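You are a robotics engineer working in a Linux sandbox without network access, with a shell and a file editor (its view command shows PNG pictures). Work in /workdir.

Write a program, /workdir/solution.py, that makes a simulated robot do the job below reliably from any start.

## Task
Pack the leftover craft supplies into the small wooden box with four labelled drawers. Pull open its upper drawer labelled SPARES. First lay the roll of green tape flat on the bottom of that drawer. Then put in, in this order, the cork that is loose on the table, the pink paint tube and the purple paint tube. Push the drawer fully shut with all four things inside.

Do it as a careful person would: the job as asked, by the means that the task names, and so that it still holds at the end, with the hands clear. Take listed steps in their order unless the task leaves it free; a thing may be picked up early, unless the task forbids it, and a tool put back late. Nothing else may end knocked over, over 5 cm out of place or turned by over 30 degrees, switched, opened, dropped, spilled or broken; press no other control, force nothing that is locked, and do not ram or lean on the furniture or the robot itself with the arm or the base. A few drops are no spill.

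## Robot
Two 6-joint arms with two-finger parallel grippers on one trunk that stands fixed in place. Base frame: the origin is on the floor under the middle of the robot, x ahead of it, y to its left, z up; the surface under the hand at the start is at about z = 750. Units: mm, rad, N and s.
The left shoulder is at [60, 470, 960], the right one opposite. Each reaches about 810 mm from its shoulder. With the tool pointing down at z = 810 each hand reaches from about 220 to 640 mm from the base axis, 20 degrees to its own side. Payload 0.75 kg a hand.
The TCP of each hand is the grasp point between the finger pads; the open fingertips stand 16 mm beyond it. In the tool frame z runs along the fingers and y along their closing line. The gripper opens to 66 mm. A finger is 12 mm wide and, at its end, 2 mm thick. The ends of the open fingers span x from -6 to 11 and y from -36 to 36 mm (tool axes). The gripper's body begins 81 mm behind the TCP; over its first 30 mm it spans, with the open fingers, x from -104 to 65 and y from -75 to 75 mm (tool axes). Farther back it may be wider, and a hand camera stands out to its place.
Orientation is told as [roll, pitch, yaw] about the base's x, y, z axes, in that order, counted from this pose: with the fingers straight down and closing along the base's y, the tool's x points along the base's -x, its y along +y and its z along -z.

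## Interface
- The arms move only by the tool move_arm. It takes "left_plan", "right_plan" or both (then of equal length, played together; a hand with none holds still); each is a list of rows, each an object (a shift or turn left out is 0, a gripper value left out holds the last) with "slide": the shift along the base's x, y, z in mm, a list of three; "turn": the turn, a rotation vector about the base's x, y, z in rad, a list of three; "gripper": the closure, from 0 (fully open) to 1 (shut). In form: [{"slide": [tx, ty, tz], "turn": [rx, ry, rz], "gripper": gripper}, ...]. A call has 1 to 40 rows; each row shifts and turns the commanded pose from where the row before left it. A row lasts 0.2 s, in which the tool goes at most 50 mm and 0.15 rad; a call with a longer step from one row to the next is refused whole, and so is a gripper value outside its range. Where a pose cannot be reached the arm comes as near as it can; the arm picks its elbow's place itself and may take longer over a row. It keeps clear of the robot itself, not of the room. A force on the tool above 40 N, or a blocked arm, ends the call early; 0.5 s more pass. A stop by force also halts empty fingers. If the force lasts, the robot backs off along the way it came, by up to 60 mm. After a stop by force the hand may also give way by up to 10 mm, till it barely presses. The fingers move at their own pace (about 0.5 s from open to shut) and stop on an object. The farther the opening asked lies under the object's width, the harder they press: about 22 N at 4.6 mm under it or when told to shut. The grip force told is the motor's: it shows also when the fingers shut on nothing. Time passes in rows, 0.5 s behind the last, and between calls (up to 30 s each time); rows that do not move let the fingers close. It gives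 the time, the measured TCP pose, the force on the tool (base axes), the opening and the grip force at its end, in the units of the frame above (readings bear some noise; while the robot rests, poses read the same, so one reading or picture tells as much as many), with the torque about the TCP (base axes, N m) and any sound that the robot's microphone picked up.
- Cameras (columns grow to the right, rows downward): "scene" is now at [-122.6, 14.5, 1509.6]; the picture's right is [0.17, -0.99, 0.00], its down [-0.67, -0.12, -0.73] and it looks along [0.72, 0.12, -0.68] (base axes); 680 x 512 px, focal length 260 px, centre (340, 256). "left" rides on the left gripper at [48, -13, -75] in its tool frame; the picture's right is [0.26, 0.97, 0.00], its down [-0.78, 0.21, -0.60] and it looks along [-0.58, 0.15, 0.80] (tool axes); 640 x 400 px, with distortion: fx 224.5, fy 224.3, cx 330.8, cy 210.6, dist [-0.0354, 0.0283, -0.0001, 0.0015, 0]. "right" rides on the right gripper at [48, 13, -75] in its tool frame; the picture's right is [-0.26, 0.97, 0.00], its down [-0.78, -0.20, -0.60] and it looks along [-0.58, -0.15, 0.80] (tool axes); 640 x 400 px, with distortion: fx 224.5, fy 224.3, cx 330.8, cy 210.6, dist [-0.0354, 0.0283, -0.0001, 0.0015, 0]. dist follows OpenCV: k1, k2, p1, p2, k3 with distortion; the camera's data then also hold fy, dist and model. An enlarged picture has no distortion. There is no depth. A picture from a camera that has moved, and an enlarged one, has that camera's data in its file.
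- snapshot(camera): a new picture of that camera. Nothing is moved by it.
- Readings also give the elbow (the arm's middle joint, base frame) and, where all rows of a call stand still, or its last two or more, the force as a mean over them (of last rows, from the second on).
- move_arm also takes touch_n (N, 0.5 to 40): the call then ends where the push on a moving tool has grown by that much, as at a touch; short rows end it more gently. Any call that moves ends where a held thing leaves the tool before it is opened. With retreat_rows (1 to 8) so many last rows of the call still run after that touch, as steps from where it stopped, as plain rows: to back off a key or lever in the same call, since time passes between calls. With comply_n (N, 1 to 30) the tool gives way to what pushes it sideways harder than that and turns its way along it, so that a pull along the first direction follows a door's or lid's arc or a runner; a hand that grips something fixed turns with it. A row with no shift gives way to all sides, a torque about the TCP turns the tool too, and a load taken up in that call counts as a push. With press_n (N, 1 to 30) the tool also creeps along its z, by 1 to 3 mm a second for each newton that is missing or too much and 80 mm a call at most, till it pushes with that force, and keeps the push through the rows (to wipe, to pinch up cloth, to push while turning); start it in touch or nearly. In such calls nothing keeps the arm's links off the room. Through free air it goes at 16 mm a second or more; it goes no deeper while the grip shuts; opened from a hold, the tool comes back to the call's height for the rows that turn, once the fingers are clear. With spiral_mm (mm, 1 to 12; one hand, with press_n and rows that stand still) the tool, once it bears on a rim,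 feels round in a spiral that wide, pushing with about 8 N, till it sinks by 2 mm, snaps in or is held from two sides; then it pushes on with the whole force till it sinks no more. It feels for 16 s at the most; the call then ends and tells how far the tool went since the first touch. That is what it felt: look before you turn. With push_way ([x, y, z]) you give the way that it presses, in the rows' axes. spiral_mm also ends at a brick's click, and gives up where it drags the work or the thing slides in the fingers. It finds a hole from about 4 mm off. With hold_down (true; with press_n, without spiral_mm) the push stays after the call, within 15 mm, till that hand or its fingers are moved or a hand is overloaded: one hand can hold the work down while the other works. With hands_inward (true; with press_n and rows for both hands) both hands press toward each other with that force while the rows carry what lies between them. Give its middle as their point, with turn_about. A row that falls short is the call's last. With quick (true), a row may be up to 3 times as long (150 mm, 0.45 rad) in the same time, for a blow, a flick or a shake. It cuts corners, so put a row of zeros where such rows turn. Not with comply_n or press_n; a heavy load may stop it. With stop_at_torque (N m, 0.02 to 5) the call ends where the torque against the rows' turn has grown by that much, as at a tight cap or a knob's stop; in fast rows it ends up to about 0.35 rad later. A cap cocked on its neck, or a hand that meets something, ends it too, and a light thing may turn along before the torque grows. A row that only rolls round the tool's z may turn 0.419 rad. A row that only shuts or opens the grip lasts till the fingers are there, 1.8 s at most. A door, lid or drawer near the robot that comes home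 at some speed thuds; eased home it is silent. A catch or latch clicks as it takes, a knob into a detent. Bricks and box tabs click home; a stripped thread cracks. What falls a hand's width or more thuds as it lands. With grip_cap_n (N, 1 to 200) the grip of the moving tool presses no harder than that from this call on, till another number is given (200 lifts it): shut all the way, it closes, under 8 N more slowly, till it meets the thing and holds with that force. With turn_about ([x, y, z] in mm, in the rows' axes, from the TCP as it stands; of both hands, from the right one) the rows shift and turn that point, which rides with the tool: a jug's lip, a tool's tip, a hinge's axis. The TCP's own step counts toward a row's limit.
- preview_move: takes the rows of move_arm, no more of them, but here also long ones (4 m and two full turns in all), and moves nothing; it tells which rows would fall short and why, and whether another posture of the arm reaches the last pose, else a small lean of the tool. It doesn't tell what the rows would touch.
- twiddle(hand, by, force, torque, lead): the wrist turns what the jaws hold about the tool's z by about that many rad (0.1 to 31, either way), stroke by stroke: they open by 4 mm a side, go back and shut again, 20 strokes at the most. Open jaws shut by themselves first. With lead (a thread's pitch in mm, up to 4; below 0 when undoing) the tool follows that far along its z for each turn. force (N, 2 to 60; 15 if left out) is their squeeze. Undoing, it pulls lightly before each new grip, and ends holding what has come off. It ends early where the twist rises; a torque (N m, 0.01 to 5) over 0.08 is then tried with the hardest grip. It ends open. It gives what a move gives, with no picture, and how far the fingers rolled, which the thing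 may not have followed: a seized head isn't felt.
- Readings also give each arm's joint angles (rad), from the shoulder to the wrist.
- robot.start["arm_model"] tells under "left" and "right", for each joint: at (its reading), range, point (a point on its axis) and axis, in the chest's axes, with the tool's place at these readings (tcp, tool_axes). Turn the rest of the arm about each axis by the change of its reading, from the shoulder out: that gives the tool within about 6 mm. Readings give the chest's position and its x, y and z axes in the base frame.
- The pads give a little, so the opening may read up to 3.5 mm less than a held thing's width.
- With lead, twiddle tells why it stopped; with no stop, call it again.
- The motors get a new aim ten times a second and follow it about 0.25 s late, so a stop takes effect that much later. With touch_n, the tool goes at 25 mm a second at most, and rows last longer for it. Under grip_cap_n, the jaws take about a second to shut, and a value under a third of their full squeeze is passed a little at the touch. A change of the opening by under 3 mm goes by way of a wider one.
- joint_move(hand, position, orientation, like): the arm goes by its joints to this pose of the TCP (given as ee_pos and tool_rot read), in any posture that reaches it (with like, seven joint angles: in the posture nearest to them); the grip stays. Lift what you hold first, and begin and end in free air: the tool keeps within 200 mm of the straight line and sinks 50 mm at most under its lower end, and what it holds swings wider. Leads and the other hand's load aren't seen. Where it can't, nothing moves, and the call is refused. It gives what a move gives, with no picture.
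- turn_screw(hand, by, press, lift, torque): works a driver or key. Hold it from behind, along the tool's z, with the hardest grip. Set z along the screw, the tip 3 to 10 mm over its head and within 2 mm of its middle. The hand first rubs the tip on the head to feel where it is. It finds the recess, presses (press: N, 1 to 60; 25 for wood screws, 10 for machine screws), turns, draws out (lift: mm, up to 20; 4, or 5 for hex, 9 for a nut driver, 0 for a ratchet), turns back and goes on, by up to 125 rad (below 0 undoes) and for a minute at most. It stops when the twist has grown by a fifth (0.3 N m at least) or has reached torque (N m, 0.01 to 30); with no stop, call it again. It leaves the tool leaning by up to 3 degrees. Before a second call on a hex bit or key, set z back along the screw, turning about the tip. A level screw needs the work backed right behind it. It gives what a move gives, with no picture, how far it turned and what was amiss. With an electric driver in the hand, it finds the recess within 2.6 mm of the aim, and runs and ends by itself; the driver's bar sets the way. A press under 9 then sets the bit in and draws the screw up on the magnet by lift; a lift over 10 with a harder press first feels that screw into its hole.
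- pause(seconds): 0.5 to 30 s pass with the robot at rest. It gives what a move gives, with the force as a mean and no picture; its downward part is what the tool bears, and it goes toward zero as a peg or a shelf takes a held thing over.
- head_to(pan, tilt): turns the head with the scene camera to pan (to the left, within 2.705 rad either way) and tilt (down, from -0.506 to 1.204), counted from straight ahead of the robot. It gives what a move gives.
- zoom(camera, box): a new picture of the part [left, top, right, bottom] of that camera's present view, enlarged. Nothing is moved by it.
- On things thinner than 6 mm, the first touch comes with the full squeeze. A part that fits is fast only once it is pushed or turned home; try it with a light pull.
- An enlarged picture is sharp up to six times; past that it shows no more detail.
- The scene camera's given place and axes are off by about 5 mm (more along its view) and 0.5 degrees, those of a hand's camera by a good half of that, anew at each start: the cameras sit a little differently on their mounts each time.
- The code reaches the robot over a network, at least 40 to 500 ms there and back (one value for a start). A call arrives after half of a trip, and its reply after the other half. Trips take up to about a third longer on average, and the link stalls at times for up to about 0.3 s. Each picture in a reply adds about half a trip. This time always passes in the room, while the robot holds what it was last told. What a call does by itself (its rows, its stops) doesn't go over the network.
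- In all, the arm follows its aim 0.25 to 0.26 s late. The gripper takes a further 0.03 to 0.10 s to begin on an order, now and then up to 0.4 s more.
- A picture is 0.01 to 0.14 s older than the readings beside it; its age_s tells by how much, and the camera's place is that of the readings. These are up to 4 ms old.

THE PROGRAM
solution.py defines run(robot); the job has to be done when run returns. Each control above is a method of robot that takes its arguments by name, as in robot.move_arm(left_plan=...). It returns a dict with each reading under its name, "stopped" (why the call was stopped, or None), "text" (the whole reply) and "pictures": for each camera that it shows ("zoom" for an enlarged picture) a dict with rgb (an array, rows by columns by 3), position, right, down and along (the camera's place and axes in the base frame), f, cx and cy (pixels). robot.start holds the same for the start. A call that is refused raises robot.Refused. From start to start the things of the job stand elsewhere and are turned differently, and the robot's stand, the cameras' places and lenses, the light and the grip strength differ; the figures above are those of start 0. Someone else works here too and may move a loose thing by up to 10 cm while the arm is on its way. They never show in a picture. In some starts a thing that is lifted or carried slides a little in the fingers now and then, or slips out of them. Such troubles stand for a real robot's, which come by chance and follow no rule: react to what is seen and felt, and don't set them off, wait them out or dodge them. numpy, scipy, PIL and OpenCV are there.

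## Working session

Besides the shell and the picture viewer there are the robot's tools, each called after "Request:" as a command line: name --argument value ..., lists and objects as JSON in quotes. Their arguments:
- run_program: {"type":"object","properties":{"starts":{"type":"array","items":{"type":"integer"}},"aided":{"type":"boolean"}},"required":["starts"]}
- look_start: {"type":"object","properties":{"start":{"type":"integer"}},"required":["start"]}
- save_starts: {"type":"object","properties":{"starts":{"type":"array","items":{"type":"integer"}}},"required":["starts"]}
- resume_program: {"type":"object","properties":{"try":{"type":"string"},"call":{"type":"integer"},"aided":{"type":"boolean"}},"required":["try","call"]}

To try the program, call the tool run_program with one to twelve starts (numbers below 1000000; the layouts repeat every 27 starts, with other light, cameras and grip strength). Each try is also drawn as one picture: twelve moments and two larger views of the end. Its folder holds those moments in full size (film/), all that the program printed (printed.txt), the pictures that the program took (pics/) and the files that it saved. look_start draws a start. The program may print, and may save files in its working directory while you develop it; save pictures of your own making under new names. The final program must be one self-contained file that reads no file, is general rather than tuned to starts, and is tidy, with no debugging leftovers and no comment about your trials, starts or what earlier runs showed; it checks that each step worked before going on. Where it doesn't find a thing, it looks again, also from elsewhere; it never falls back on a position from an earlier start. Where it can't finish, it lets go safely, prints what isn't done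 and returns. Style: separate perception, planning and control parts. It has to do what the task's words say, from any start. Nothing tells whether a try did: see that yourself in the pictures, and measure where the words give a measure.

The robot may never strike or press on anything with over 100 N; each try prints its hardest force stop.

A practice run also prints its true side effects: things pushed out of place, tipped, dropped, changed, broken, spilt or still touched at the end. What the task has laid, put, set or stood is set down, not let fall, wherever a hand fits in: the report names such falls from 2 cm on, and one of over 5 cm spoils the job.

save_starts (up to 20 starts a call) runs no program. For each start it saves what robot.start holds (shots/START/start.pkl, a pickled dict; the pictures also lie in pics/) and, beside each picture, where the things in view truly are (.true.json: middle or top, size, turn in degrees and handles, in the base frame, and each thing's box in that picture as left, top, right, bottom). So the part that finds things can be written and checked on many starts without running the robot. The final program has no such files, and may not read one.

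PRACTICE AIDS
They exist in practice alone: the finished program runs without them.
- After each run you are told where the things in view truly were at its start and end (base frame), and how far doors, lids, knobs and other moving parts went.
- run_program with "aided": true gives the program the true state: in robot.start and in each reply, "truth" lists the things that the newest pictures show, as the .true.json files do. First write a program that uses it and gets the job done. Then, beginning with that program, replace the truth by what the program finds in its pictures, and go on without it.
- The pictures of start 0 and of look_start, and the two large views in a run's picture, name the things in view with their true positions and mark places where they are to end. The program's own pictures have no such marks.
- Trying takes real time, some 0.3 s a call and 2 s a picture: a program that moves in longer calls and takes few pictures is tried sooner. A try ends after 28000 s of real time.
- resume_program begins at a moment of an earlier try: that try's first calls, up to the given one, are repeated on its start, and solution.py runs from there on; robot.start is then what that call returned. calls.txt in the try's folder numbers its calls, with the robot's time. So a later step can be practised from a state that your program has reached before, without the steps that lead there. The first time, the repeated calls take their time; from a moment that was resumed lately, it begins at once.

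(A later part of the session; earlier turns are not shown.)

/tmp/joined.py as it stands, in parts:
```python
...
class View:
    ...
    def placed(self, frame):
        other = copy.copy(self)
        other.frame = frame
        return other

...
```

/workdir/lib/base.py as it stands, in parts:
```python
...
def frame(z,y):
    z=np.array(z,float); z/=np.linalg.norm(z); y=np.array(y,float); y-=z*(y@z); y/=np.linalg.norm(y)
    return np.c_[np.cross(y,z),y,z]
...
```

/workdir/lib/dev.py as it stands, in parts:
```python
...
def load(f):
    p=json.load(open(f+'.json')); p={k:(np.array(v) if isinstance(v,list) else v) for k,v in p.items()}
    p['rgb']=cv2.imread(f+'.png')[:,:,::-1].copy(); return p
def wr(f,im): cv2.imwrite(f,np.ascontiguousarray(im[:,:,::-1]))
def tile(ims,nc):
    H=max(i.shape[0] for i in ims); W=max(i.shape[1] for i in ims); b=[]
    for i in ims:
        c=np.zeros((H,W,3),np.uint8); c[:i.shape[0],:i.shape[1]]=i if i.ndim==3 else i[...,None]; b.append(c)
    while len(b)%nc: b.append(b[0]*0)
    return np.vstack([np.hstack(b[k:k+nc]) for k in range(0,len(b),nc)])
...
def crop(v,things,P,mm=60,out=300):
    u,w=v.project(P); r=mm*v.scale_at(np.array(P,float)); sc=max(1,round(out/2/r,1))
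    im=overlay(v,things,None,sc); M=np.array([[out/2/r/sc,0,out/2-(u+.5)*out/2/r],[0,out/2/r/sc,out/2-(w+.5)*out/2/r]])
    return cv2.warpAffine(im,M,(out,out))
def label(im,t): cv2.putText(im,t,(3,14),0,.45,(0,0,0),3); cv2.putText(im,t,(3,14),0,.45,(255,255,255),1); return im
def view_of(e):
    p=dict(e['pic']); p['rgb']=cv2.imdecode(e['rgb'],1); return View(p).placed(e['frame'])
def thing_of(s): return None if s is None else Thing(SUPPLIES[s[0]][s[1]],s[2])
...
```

```bash
cd /workdir && awk '$1>=80' runs/015_start8/trace.txt | grep -v -e search -e travel.park | cut -c1-200
```

```text
80   fit look_at<take cork moved [ 0.6 -1.8  0. ] [0. 0. 0.] 0.85 1.00
81 take<pack opening 41 -> 41.0 tcp [-76.8 125.5  83.7]
82 take<pack l 3 [-68.8 116.6  60.6] err [-3.5  1.1  1. ] 0.4 F [-9.7, 7.3, 5.3] w 41.0 el 1.81 
83 take<pack l 1 [-68.8 116.6  60.6] err [-2.1  0.1  1. ] 0.5 F [-10.8, 9.3, 4.0] w 41.0 el 1.80 
84 take<pack l 1 [-68.8 116.6  60.6] err [ 0.5 -0.2  0.2] 0.4 F [-11.7, 9.2, 2.7] w 41.0 el 1.79 
85   fit look_at<take cork moved [-0.1  0.3  0. ] [0. 0. 0.] 0.83 1.00
86 take<pack l 3 [-67.2 112.6  43.2] err [-0.6  0.8  0.1] 0.3 F [-9.2, 7.9, 5.2] w 41.0 el 1.78 
87 take<pack l 3 [-66.  109.3  29.6] err [ 0.3  0.4 -0.2] 0.3 F [-9.0, 7.9, 5.0] w 41.0 el 1.77 
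88 take<pack opening 0 -> 17.6 tcp [-65.5 107.9  29.8]
89 take<pack l 5 [-67.8 114.   64. ] err [ 0.6 -1.7  1.5] 0.6 F [11.1, -9.6, -7.4] w 17.6 el 1.78 
89 PLACE cork cost 0.1 clear 8.3 fall 2.3 at [-43.  -51.9 131.7] ypr [-78.1  -2.5   2.2] way [-0.1  0.2  1. ]
90 travel<stow l 12 [-49.5 -34.  230.1] err [ 0.3 -2.  -3.3] 0.4 F [-16.8, 18.3, -5.7] w 17.6 el 0.86 
91   fit look_in_hand<stow cork moved [ 0.8  0.8 -0.3] [ 1.   1.2 -0.7] 0.82 0.50
92 stow<pack l 3 [-48.  -38.1 211.1] err [ 0.5 -1.1 -0.8] 0.1 F [2.4, -2.5, 6.3] w 17.6 el 0.89 
93 stow<pack l 4 [-46.1 -43.6 185.1] err [ 0.5 -0.9 -0.4] 0.1 F [2.3, -2.0, 6.8] w 17.6 el 0.91 
94 stow<pack l 4 [-44.1 -49.2 159.1] err [-0.8 -0.3 -0.1] 0.1 F [2.5, -2.6, 6.2] w 17.6 el 0.94 
95 stow<pack l 5 [-43.1 -52.2 145.1] err [-1.   0.6  0.1] 0.1 F [0.1, 0.8, 4.9] w 17.6 el 0.95 
96 stow<pack opening 28 -> 28.1 tcp [-44.  -52.5 143.5]
97 stow<pack l 6 [-44.6 -47.9 165.1] err [ 0.4 -0.4  2.5] 0.3 F [-0.7, -1.5, -8.0] w 28.1 el 0.93 
98 stow<pack l 7 [-49.5 -34.  230.1] err [ 1.  -1.6  2.3] 0.4 F [0.5, -0.5, -7.7] w 28.1 el 0.85 
99 look_in_drawer<stow opening 66.0 -> 65.8 tcp [-48.3 -35.5 234.7]
100 travel<look_in_drawer l 24 [-45.  -51.  206.3] err [-0.8 -0.1 -0. ] 0.7 F [1.9, -1.6, 6.0] w 65.8 el 1.42 
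103 chest moved [-0.  0. -0. -0. -0. -0.] total [-0.1  0.2 -0.  -0.  -0.  -0.1]
103 drawer out 95.2
105 loose {'purple tube': array([ -78.7, -292.2,    5.9]), 'pink tube': array([ -49.3, -200.7,    5. ])}
105 PLAN pink tube ('right', '4.0', '', 'lean 11')
106 travel<take r 14 [ -65.  -200.7   70.8] err [-0.6  0.1  3.7] 0.5 F [2.5, 3.1, 5.9] w 37.7 el 1.65 
107 take<pack opening 66.0 -> 65.8 tcp [ -66.3 -201.    71.4]
108   fit look_at<take pink tube moved [2.6 0.9 0. ] [0.  0.  0.1] 0.67 1.00
109 take<pack opening 33.9 -> 33.6 tcp [ -66.1 -201.    70.7]
110 take<pack r 3 [ -58.2 -199.9   48.2] err [-2.3 -1.9  1. ] 0.2 F [-11.1, -10.6, 4.5] w 33.6 el 1.65 
111 take<pack r 1 [ -58.2 -199.9   48.2] err [-1.3 -1.5  0.8] 0.3 F [-13.4, -12.1, 1.6] w 33.6 el 1.64 
112 take<pack r 1 [ -58.2 -199.9   48.2] err [-0.8 -1.2  0.2] 0.2 F [-11.7, -11.8, 3.3] w 33.6 el 1.64 
113   fit look_at<take pink tube moved [-1.4  0.1  0. ] [ 0.   0.  -0.3] 0.68 1.00
114 take<pack r 3 [ -56.3 -199.7   30.5] err [-0.6  0.1 -0.1] 0.2 F [-10.7, -10.0, 5.6] w 33.6 el 1.63 
115 take<pack r 3 [ -53.8 -199.7   16.8] err [-1.5  0.1  1.3] 0.2 F [-13.8, -11.9, 9.8] w 33.8 el 1.63 
116 take<pack opening 0 -> 13.7 tcp [ -53.3 -198.7   17.8]
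117 take<pack r 5 [ -57.4 -199.7   51.4] err [ 0.7  1.3 -0.2] 0.3 F [10.3, 10.3, -9.5] w 13.7 el 1.62 
117 PLACE pink tube cost 4.6 clear 4.9 fall 2.4 at [-46.3 -52.3 152.8] ypr [40.4 -6.6  2.1] way [-0.1 -0.   1. ]
118 travel<stow r 13 [-61.2 -62.1 249.9] err [-1.5  0.5 -2.4] 0.9 F [-16.7, -22.9, -9.3] w 13.7 el 0.87 
119   fit look_in_hand<stow pink tube moved [ 2.5 -0.5  2.2] [0.2 5.3 0.8] 0.61 0.72
119 PLACE pink tube cost 3.6 clear 5.2 fall 2.2 at [-47.2 -52.5 152.6] ypr [40.7 -9.  -1.2] way [-0.  0.  1.]
120 travel<stow r 4 [-54.6 -57.6 251.5] err [-0.8  2.  -0.5] 0.5 F [17.5, 23.6, 5.1] w 13.7 el 1.02 
121   fit look_in_hand<stow pink tube moved [ 9.5 -1.8  9.2] [ 3.  24.   3.2] 0.63 0.86
121 PLACE pink tube cost 3.9 clear 5.1 fall 2.2 at [-47.2 -52.6 152.6] ypr [41.  -8.3 -5.9] way [-0.  0.  1.]
122 travel<stow r 8 [-60.4 -59.3 259.9] err [ 0.2  1.6 -1.7] 0.7 F [12.6, 18.3, 0.5] w 13.7 el 1.52 
123   fit look_in_hand<stow pink tube moved [-1.1 -2.3  5.1] [ 3.7 -1.  -1.1] 0.55 0.88
123 PLACE pink tube cost 4.0 clear 5.2 fall 1.8 at [-45.9 -52.5 152.2] ypr [ 41.7  -5.2 -15.9] way [-0.1  0.   1. ]
124 stow<pack r 6 [-73.8 -57.3 243.5] err [-1.   0.1 -0.8] 0.3 F [-7.8, -16.9, -2.6] w 13.7 el 1.49 
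125 stow<pack r 4 [-70.  -57.4 217.5] err [-1.1  1.1  1.8] 0.5 F [1.4, 3.0, 6.2] w 13.7 el 1.53 
126 stow<pack r 5 [-66.2 -57.5 191.5] err [-0.1  0.8  0.7] 0.4 F [0.0, 2.1, 6.9] w 13.7 el 1.56 
127 stow<pack r 5 [-64.2 -57.5 177.5] err [0.  0.2 1.1] 0.4 F [1.0, 3.3, 5.9] w 13.7 el 1.58 
128 stow<pack opening 20.9 -> 20.5 tcp [-63.9 -57.  177.5]
129 stow<pack r 6 [-67.1 -57.5 197.5] err [-0.6 -0.5 -0.8] 0.3 F [0.5, -1.3, -10.3] w 20.5 el 1.56 
130 stow<pack r 7 [-76.5 -57.3 262.5] err [ 0.4 -0.6 -2.2] 0.3 F [1.5, 0.7, -9.6] w 20.5 el 1.47 
131 look_in_drawer<stow opening 66.0 -> 65.8 tcp [-76.5 -57.2 263.5]
132 travel<look_in_drawer r 15 [-45.  -51.  206.3] err [-0.3 -1.2 -0.4] 1.5 F [-8.4, -9.5, 0.8] w 65.8 el 1.42 
135 chest moved [ 0.  0. -0. -0. -0.  0.] total [-0.   0.2 -0.  -0.  -0.  -0.1]
135 drawer out 95.4
137 loose {'purple tube': array([ -78.7, -292.2,    5.9])}
137 PLAN purple tube ('right', '64.3', '', 'lean 21')
138 travel<take r 13 [-109.4 -292.4   68.8] err [-4.5 -0.3  6.3] 0.9 F [2.3, 2.1, 6.3] w 65.8 el 2.20 
139 take<pack opening 66.0 -> 65.8 tcp [-113.8 -292.6   74.1]
140   fit look_at<take purple tube moved [-0.1  1.9  0. ] [ 0.   0.  -0.1] 0.65 1.00
141 take<pack opening 36.2 -> 36.7 tcp [-114.6 -293.    73.3]
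142 take<pack r 3 [-101.2 -290.4   47.3] err [-2.8 -1.   1.1] 0.5 F [-7.2, -6.1, 6.0] w 36.7 el 2.18 
143 take<pack r 1 [-101.2 -290.4   47.3] err [-1.5 -1.3  0.7] 0.3 F [-8.3, -9.0, 5.2] w 36.7 el 2.17 
144 take<pack r 1 [-101.2 -290.4   47.3] err [-0.8 -0.8 -0.1] 0.3 F [-9.4, -9.2, 3.9] w 36.7 el 2.16 
145   fit look_at<take purple tube moved [ 0.4 -0.2  0. ] [0. 0. 0.] 0.64 1.00
146 take<pack r 3 [ -94.4 -290.6   30.5] err [-1.4  0.6  0.5] 0.3 F [-9.9, -7.8, 7.9] w 36.7 el 2.14 
147 take<pack r 4 [ -89.4 -290.6   17.4] err [-0.4  0.7  1.1] 0.5 F [-14.3, -9.7, 14.4] w 36.1 el 2.13 
148 take<pack opening 0 -> 16.1 tcp [ -88.8 -288.3   18.7]
149 take<pack r 5 [ -96.5 -290.6   51.1] err [0.9 0.9 1.5] 0.2 F [9.7, 8.3, -9.9] w 16.1 el 2.14 
149 PLACE purple tube cost 65.3 clear 2.3 fall 3.1 at [-32.6 -45.7 160.7] ypr [121.6  -9.1  -6.4] way [-0.3 -0.2  1. ]
150 travel<stow r 34 [-51.3 -73.3 256.3] err [ 1.  -1.9 -4.2] 1.5 F [-21.6, -19.4, -8.3] w 16.1 el 0.81 
151   fit look_in_hand<stow purple tube moved [1.7 0.1 0.3] [-1.2  3.4  0.7] 0.54 0.72
151 PLACE purple tube cost 65.5 clear 1.8 fall 4.6 at [-25.2 -42.  160.2] ypr [89.5 -9.8  0.7] way [-0.   0.1  1. ]
152 travel<stow r 8 [-26.1 -48.8 256.2] err [ 0.8 -0.1 -4. ] 0.6 F [-21.0, -19.3, -7.9] w 16.1 el 0.88 
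153   fit look_in_hand<stow purple tube moved [-2.8 -0.8  4.1] [-2.1 -8.7 -2.5] 0.54 0.70
153 PLACE purple tube cost 60.5 clear 2.2 fall 2.7 at [-29.7 -45.7 160. ] ypr [120.8  -9.4  -4.3] way [-0.3 -0.2  1. ]
154 travel<stow r 7 [-52.  -74.8 260.1] err [ 1.6 -0.2 -1.1] 0.5 F [-21.3, -20.2, -8.0] w 16.1 el 0.81 
155   fit look_in_hand<stow purple tube moved [0.1 0.  0.3] [-0.6  0.5  0.4] 0.52 0.70
156 stow<pack r 3 [-46.1 -71.6 241.1] err [0.5 0.9 1.4] 0.3 F [4.3, 2.3, 7.3] w 16.1 el 0.82 
157 stow<pack r 5 [-38.  -67.3 215.1] err [ 0.2 -1.  -0.1] 0.3 F [3.6, 4.1, 6.3] w 16.1 el 0.85 
158 stow<pack r 4 [-29.8 -63.  189.1] err [-0.2 -0.2  0.1] 0.2 F [-11.2, -9.9, 0.3] w 16.1 el 0.84 
159 stow<pack r 5 [-25.4 -60.7 175.1] err [-0.1  0.3  3.2] 0.6 F [-12.6, -10.2, 1.7] w 16.1 el 0.84 
160 stow<pack opening 23.2 -> 23.1 tcp [-25.3 -60.6 174.4]
161 stow<pack r 6 [-31.7 -64.  195.1] err [ 0.1 -0.9 -1. ] 0.2 F [13.5, 11.8, -4.3] w 23.1 el 0.85 
162 stow<pack r 7 [-52.  -74.8 260.1] err [ 1.2  0.5 -1.5] 0.1 F [-1.0, -0.6, -8.5] w 23.1 el 0.82 
163 look_in_drawer<stow opening 66.0 -> 65.7 tcp [-50.9 -74.3 259.5]
164 travel<look_in_drawer r 29 [-45.  -51.  206.3] err [-1.9 -0.4  2.9] 0.8 F [1.9, 3.3, 6.7] w 65.7 el 1.43 
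167 chest moved [ 0.  0. -0. -0. -0.  0.] total [-0.   0.2 -0.  -0.  -0.  -0.1]
167 drawer out 95.4
168 travel<slide_drawer r 17 [-153.6  -51.   150.3] err [-4.9 -0.7  1.2] 1.8 F [1.6, 3.7, 5.1] w 65.7 el 1.51 
169 slide_drawer<shut_drawer opening 38 -> 37.9 tcp [-158.6  -51.6  150. ]
170 slide_drawer<shut_drawer r 4 [-128.2  -51.   132.6] err [-3.4 -1.9 -1.3] 1.2 F [-5.5, -16.8, 4.5] w 37.9 el 1.49 
171 slide_drawer<shut_drawer r 1 [-128.2  -51.   132.6] err [-2.2 -1.  -1. ] 0.6 F [-4.4, -17.6, 2.8] w 37.9 el 1.47 
172 slide_drawer<shut_drawer r 1 [-128.2  -51.   132.6] err [-0.9 -0.7 -0.3] 0.6 F [-4.5, -18.1, 3.0] w 37.9 el 1.47 
173 slide_drawer<shut_drawer r 3 [-116.8  -51.   124.5] err [-1.4 -0.3 -0.4] 0.3 F [-6.4, -17.5, 4.7] w 37.9 el 1.45 
174 slide_drawer<shut_drawer opening 0 -> 16.7 tcp [-117.7  -50.4  124. ]
175 slide_drawer<shut_drawer r 15 [-30.3 -50.4 124. ] err [-1.4  0.1 -0.3] 0.5 F [-9.9, -18.2, 4.1] w 16.7 el 1.27 
176 slide_drawer<shut_drawer r 6 [-20.3 -50.4 124. ] err [-2.2  0.3 -0.5] 0.4 F [-14.0, -22.1, 6.6] w 16.7 el 1.24 
177 slide_drawer<shut_drawer opening 38 -> 38.0 tcp [-21.7 -49.6 122.2]
178 TEXT heard: thud
178 slide_drawer<shut_drawer r 4 [-58.6 -49.8 148. ] err [ 0.7  1.4 -1. ] 0.2 F [10.2, 21.2, -6.0] w 38.0 el 1.32 
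180 chest moved [ 0.6  1.  -0.  -0.  -0.  -0.3] total [ 0.6  1.2 -0.  -0.  -0.  -0.4]
180 drawer out -0.2
```

```bash
cd /workdir && for s in 10 23 12; do echo == $s; grep -e PLAN -e PLACE -e 'drawer out' -e STOPPED -e TEXT -e 'fit look_in' runs/015_start$s/trace.txt | cut -c1-150; done; awk '$1>=117 && $1<=124' runs/015_start12/trace.txt | grep -v search | cut -c1-170; awk '$1>=124 && $1<=130' runs/015_start10/trace.txt | grep -v search | cut -c1-170
```

```text
== 10
33 drawer out 0.0
47 drawer out 91.6
49 PLAN tape ('left', '22.0', '', 'lean 25')
60 PLACE tape cost 21.2 clear 4.8 fall 13.5 at [-32.2 -53.1 117. ] ypr [176.9   1.7  24.5] way [-0.2  0.1  1. ]
62   fit look_in_hand<stow tape moved [ 1.9 -0.2 -1.7] [-1.  -1.3 -0.9] 0.82 0.55
62 PLACE tape cost 19.7 clear 5.3 fall 13.8 at [-26.1 -49.5 117.3] ypr [-174.8    4.6   24.9] way [-0.3  0.1  1. ]
64   fit look_in_hand<stow tape moved [-0.1 -0.3 -0.5] [-0.7 -0.5 -0.3] 0.85 0.56
76 drawer out 91.4
78 PLAN cork ('left', '3.7', '', 'lean 44')
86 drawer out 91.4
88 PLAN cork ('right', '3.9', '', 'lean 44')
99 PLACE cork cost 0.6 clear 6.7 fall 3.8 at [-32.2 -31.5 133.4] ypr [53.5  7.9  2.3] way [-0.1 -0.3  1. ]
101   fit look_in_hand<stow cork moved [-2.3 -1.2  9.1] [ 2.4 16.8  0.7] 0.79 0.82
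101 PLACE cork cost 1.1 clear 7.0 fall 3.3 at [-27.2 -31.2 132.9] ypr [71.2 18.8 -3.6] way [-0.1 -0.1  1. ]
103   fit look_in_hand<stow cork moved [-0.3 -0.4  1.2] [ 1.9 -0.   0.4] 0.75 0.82
115 drawer out 91.8
117 PLAN pink tube ('right', '22.2', '', 'lean 26')
129 STOPPED stopped in row 1 (right hand): the force on the tool passed its limit at 40 N (the readings are from after the stop); the commanded pose i
134 drawer out 91.6
136 PLAN pink tube ('right', '22.9', '', 'lean 25')
149 PLACE pink tube cost 22.6 clear 2.7 fall 1.6 at [-31.  -39.8 151.5] ypr [23.  -1.7 18.1] way [-1.1 -0.7  1. ]
151   fit look_in_hand<stow pink tube moved [-1.4 -0.9 -2.1] [ 1.6  5.9 -0.2] 0.83 0.69
151 PLACE pink tube cost 39.4 clear 1.4 fall 2.1 at [-30.2 -39.5 152. ] ypr [12.4 -0.8 27.3] way [-1.1 -0.6  1. ]
153   fit look_in_hand<stow pink tube moved [-0.5  0.  -0.1] [0.8 1.4 0.4] 0.80 0.69
166 drawer out 91.8
168 PLAN purple tube None
== 23
33 drawer out 0.0
47 drawer out 92.4
49 PLAN tape ('left', '11.3', '', 'lean 20')
57 drawer out 92.4
59 PLAN tape ('left', '13.5', '', 'lean 21')
70 PLACE tape cost 11.4 clear 4.7 fall 9.1 at [-37.7 -47.6 112.6] ypr [171.5   4.1  14.1] way [-0.3  0.   1. ]
72   fit look_in_hand<stow tape moved [-0.2 -0.5 -0.4] [-0.9 -0.2  1.6] 0.79 0.58
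84 drawer out 92.4
86 PLAN cork ('left', '1.3', '', 'lean 22')
96 PLACE cork cost 0.4 clear 6.9 fall 3.0 at [-28.2 -63.7 132.5] ypr [-48.3  -8.7   2.7] way [-0.2  0.2  1. ]
98   fit look_in_hand<stow cork moved [-4.2 -0.  -6.9] [ 2.2 22.   0.2] 0.74 0.55
98 PLACE cork cost 4.7 clear 5.7 fall 7.1 at [-32.7 -59.6 136.6] ypr [-79.1  10.8   3. ] way [-0.1  0.3  1. ]
100   fit look_in_hand<stow cork moved [ 2.5  0.3 -0.3] [ 0.2  6.4 -0.3] 0.79 0.56
100 PLACE cork cost 5.0 clear 6.1 fall 7.9 at [-26.1 -60.7 137.5] ypr [-42.3  19.4   2.7] way [-0.3  0.2  1. ]
102   fit look_in_hand<stow cork moved [-5.7  2.2  4.7] [ 3.9 -1.6  1.1] 0.71 0.74
102 PLACE cork cost 3.3 clear 5.9 fall 5.3 at [-27.8 -58.9 134.9] ypr [-81.6  18.7   2.8] way [-0.2  0.3  1. ]
114 drawer out 92.6
116 PLAN pink tube ('right', '14.7', '', 'lean 45')
128 PLACE pink tube cost 10.4 clear 4.9 fall 1.6 at [-33.8 -54.7 152.1] ypr [33.8 -0.8 -3.7] way [-0.9 -0.3  1. ]
130   fit look_in_hand<stow pink tube moved [ 5.6  1.9 -0.1] [1.2 7.5 2. ] 0.48 0.90
130 PLACE pink tube cost 10.5 clear 5.0 fall 1.6 at [-34.2 -54.7 152.1] ypr [34.2 -0.8 -3.5] way [-0.9 -0.2  1. ]
132   fit look_in_hand<stow pink tube moved [-4.9  0.4  0.2] [-1.4 -7.3 -1.1] 0.44 0.81
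132 PLACE pink tube cost 10.3 clear 5.0 fall 1.6 at [-32.8 -54.7 152.1] ypr [33.1 -0.7 -3.3] way [-1.  -0.3  1. ]
134   fit look_in_hand<stow pink tube moved [ 3.1  0.9 -2.9] [0.8 4.5 0.6] 0.50 0.82
134 PLACE pink tube cost 10.5 clear 5.0 fall 1.5 at [-32.7 -54.7 152.1] ypr [32.9 -0.8 -3.7] way [-1.  -0.3  1. ]
146 drawer out 93.0
148 PLAN purple tube ('right', '0.9', 'aside', 'lean 17')
162   fit look_in_hand<set_aside purple tube moved [-2.1 -2.   0.8] [-0.6 11.8  2.2] 0.77 0.72
168 drawer out 93.0
170 PLAN purple tube None
== 12
33 drawer out 0.2
47 drawer out 93.4
49 PLAN tape ('right', '13.4', '', 'lean 34')
61 PLACE tape cost 12.0 clear 5.7 fall 11.6 at [-41.9 -54.7 115.1] ypr [11.3 12.5 16.2] way [0.1 0.  1. ]
63   fit look_in_hand<stow tape moved [ 0.7  0.7 -1.6] [ 1.9 -3.2  1.3] 0.82 0.57
63 PLACE tape cost 11.0 clear 5.6 fall 11.1 at [-47.6 -55.  114.6] ypr [ 8.3 12.4 14.5] way [0.2 0.  1. ]
65   fit look_in_hand<stow tape moved [ 0.1  0.  -0.1] [ 0.1 -0.1  0.1] 0.84 0.57
77 drawer out 93.4
79 PLAN cork ('left', '2.1', '', 'lean 26')
90 PLACE cork cost 1.0 clear 6.5 fall 3.8 at [-28.7 -58.5 132.9] ypr [-78.   -9.7   7.1] way [-0.2  0.2  1. ]
92   fit look_in_hand<stow cork moved [-4.   1.2 -3.8] [ 0.2 11.2  0. ] 0.73 0.72
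92 PLACE cork cost 3.7 clear 5.7 fall 6.0 at [-27.  -57.1 135.1] ypr [-77.9   3.1   9.1] way [-0.2  0.2  1. ]
94   fit look_in_hand<stow cork moved [ 1.2 -0.2  5. ] [ 2.3 13.6 -1. ] 0.75 0.77
94 PLACE cork cost 1.6 clear 6.5 fall 4.5 at [-27.3 -61.2 133.6] ypr [-76.3  15.    4.3] way [-0.2  0.2  1. ]
96   fit look_in_hand<stow cork moved [-0.1 -0.6  0.1] [ 2.6  1.1 -1.9] 0.74 0.78
108 drawer out 93.0
110 PLAN pink tube ('right', '4.9', '', 'lean 34')
122 STOPPED stopped in row 1 (right hand): the force on the tool passed its limit at 40 N (the readings are from after the stop); the commanded pose i
127 drawer out 93.0
129 PLAN pink tube ('right', '4.8', '', 'lean 32')
141 STOPPED stopped in row 1 (right hand): the force on the tool passed its limit at 40 N (the readings are from after the stop); the commanded pose i
146 drawer out 93.0
148 PLAN pink tube ('right', '4.6', '', 'lean 30')
159 STOPPED stopped in row 1 (right hand): the force on the tool passed its limit at 40 N (the readings are from after the stop); the commanded pose i
164 drawer out 93.0
166 PLAN pink tube ('right', '4.7', '', 'lean 30')
178 STOPPED stopped in row 1 (right hand): the force on the tool passed its limit at 40 N (the readings are from after the stop); the commanded pose i
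183 drawer out 93.0
185 PLAN pink tube ('right', '4.6', '', 'lean 31')
198 PLACE pink tube cost 17.6 clear 3.5 fall 2.0 at [-31.7 -55.8 152. ] ypr [26.3 -0.7 -7.8] way [-1.1 -0.3  1. ]
200   fit look_in_hand<stow pink tube moved [-1.8 -1.7 -0.3] [2.5 6.7 3.2] 0.84 0.75
200 PLACE pink tube cost 9.5 clear 5.0 fall 1.4 at [-32.6 -56.3 151.4] ypr [ 32.4   0.  -10.6] way [-1.  -0.2  1. ]
202   fit look_in_hand<stow pink tube moved [ 0.  -0.1  0.7] [0.5 2.  0.9] 0.77 0.76
202 PLACE pink tube cost 9.5 clear 5.0 fall 1.4 at [-32.7 -56.3 151.4] ypr [ 32.6  -0.  -10.5] way [-1.  -0.2  1. ]
204   fit look_in_hand<stow pink tube moved [-0.1 -0.1  0.2] [ 1.1 -0.1  0.4] 0.80 0.76
217 drawer out 93.0
219 PLAN purple tube ('right', '54.7', '', 'lean 28')
231 PLACE purple tube cost 54.2 clear 3.7 fall 2.5 at [-43.2 -49.8 160.8] ypr [-138.8   -9.6    3. ] way [-0.5 -0.3  1. ]
233   fit look_in_hand<stow purple tube moved [-0.3 -1.5 -0.7] [ 1.9  1.9 -1.6] 0.80 0.78
233 PLACE purple tube cost 52.9 clear 3.6 fall 2.3 at [-42.7 -49.8 160.6] ypr [-138.6   -9.2    5.1] way [-0.3 -0.3  1. ]
235   fit look_in_hand<stow purple tube moved [ 0.2  0.1 -0.4] [ 1.5  0.1 -0.5] 0.80 0.78
247 drawer out 91.8
256 TEXT heard: thud
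260 drawer out 0.0
117 take<pack r 1 [ -95.4 -200.4   44. ] err [-0.8 -0.9  0.3] 0.1 F [-7.3, -9.9, 5.4] w 34.1 el 1.99 
118   fit look_at<take pink tube moved [0.8 0.3 0. ] [ 0.  0. -0.] 0.60 1.00
119 take<pack r 3 [ -84.5 -200.1   29.1] err [-1.5  1.1 -0.3] 0.2 F [-9.0, -7.4, 6.0] w 34.1 el 1.95 
120 take<pack r 3 [ -76.6 -200.1   17.5] err [-1.5  2.1  1.8] 0.4 F [-17.3, -9.1, 14.6] w 33.5 el 1.93 
121 take<pack r 2 [ -76.6 -200.1   15.5] err [-1.  3.  4.] 0.5 F [-15.1, -7.6, 15.2] w 34.8 el 1.92 
122 STOPPED stopped in row 1 (right hand): the force on the tool passed its limit at 40 N (the readings are from after the stop); the commanded pose is now the measured o
122 take<pack opening 0 -> 22.9 tcp [ -75.6 -199.2   19.7]
123 recover opening 66.0 -> 65.9 tcp [-213.5  516.   330.9]
124 recover opening 30.5 -> 30.3 tcp [ -76.4 -198.4   19.4]
124 take<pack r 1 [ -74.2 -198.3   43.1] err [-0.9  0.8  0.7] 0.2 F [-6.1, -4.3, 4.7] w 34.2 el 1.53 
125   fit look_at<take pink tube moved [-0.8 -0.5  0. ] [ 0.   0.  -0.2] 0.81 1.00
126 take<pack r 3 [ -67.1 -198.7   26.9] err [-2.5 -2.4 -0.1] 0.5 F [-12.3, -9.8, 5.1] w 34.2 el 1.51 
127 take<pack r 4 [ -61.  -198.7   14.3] err [-0.4  1.1  2. ] 0.4 F [-17.1, -13.0, 9.1] w 33.8 el 1.47 
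128 take<pack r 2 [ -61.  -198.7   12.3] err [0.1 1.3 4.1] 0.5 F [-9.4, -6.5, 10.5] w 34.1 el 1.47 
129 STOPPED stopped in row 1 (right hand): the force on the tool passed its limit at 40 N (the readings are from after the stop); the commanded pose is now the measured o
129 take<pack opening 0 -> 22.6 tcp [ -59.7 -199.    16.6]
130 recover opening 66.0 -> 65.6 tcp [-277.8  471.9  335.2]
```

```bash
cd /workdir && cat > /tmp/t2.py <<'E'
exec(open('lib/dev.py').read())
ims=[]
for s in (8,10,23,12):
    L=pickle.load(open('runs/015_start%d/log.pkl'%s,'rb')); row=[]
    for e in L:
        if e['tag'].startswith('look_in_drawer'):
            v=view_of(e); row.append(label(crop(v,[thing_of(t) for t in e['packed']],[-40,-51,115],75,320),'%d:%d'%(s,e['n'])))
    ims+=row+[row[0]*0]*(4-len(row))
wr('view/a.png',tile(ims,4))
ims=[]
for s in (8,10,23,12):
    L=pickle.load(open('runs/015_start%d/log.pkl'%s,'rb'))
    for e in L:
        if e['tag'].startswith('look_in_hand') and e['fits'][0][0][0]!='tape':
            a,b,q,iv,F=e['fits'][0]; v=view_of(e).placed(F)
            ims.append(label(crop(v,[thing_of(b),thing_of(a)],thing_of(a).frame[:3,3],48,220),'%d:%d %.2f'%(s,e['n'],q)))
wr('view/b.png',tile(ims,6)); print(len(ims))
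E
python /tmp/t2.py;  awk '$1>=39 && $1<=47' runs/015_start10/trace.txt | grep -v search | cut -c1-170;  awk '$1>=252 && $1<=260' runs/015_start12/trace.txt | grep -v search | cut -c1-170
```

```text
26
39 slide_drawer<open_drawer r 1 [-32.8 -51.  132.6] err [-0.8 -0.9 -1. ] 0.5 F [-14.4, -23.9, 2.9] w 37.8 el 0.93 
40 slide_drawer<open_drawer r 3 [-21.4 -51.  124.5] err [-1.6 -0.8 -0.5] 0.3 F [-16.7, -22.0, 4.1] w 37.8 el 0.87 
41 slide_drawer<open_drawer opening 0 -> 16.8 tcp [-21.9 -51.1 124.6]
42 slide_drawer<open_drawer r 15 [-106.4  -51.1  124.6] err [ 3.7 -0.3  0.1] 0.3 F [12.7, 20.1, -6.2] w 16.8 el 1.19 
43 slide_drawer<open_drawer r 7 [-116.4  -51.1  124.6] err [2.1 0.5 0.3] 0.7 F [12.9, 20.8, -8.3] w 16.8 el 1.21 
44 slide_drawer<open_drawer opening 38 -> 37.3 tcp [-116.4  -48.4  127.3]
45 slide_drawer<open_drawer r 4 [-153.4  -48.1  152.9] err [1.  3.9 3. ] 0.6 F [9.2, 20.7, -4.9] w 37.3 el 1.28 
46 travel<park r 16 [-260.3 -568.2  331. ] err [ 4.6 -2.1  5.8] 0.5 F [11.8, -1.4, 6.2] w 37.3 el 1.81 
47 chest moved [-0.5  0.5 -0.   0.  -0.  -0.2] total [-0.5  0.7 -0.   0.  -0.  -0.2]
47 drawer out 91.6
252 slide_drawer<shut_drawer r 1 [-124.6  -51.   132.6] err [-1.2  2.8  2.4] 1.1 F [0.0, 3.4, -6.9] w 38.0 el 1.60 
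253 slide_drawer<shut_drawer r 4 [-113.2  -51.   124.5] err [ 0.5  2.  -1.6] 0.4 F [-8.1, -12.9, 4.0] w 38.0 el 1.57 
254 slide_drawer<shut_drawer opening 0 -> 16.8 tcp [-111.8  -48.8  123. ]
255 slide_drawer<shut_drawer r 14 [-28.  -48.8 123. ] err [-0.6 -0.5 -0.1] 0.4 F [-12.3, -13.6, 4.0] w 16.8 el 1.36 
256 TEXT heard: thud
256 slide_drawer<shut_drawer r 6 [-18.  -48.8 123. ] err [-2.9 -0.5 -0.2] 0.6 F [-15.5, -16.7, 4.8] w 16.8 el 1.34 
257 slide_drawer<shut_drawer opening 38 -> 37.6 tcp [-17.2 -51.  123.8]
258 slide_drawer<shut_drawer r 4 [-54.5 -50.9 149. ] err [ 1.7 -0.6  4.4] 0.9 F [10.7, 16.0, -6.2] w 37.6 el 1.44 
259 travel<park r 17 [-220.3 -523.   331. ] err [ 1.6 -2.7  8.6] 5.5 F [11.5, -2.1, 6.0] w 37.6 el 1.84 
260 chest moved [ 0.6  1.3  0.  -0.   0.  -0.4] total [ 0.5  2.   0.  -0.   0.  -0.7]
260 drawer out 0.0
```

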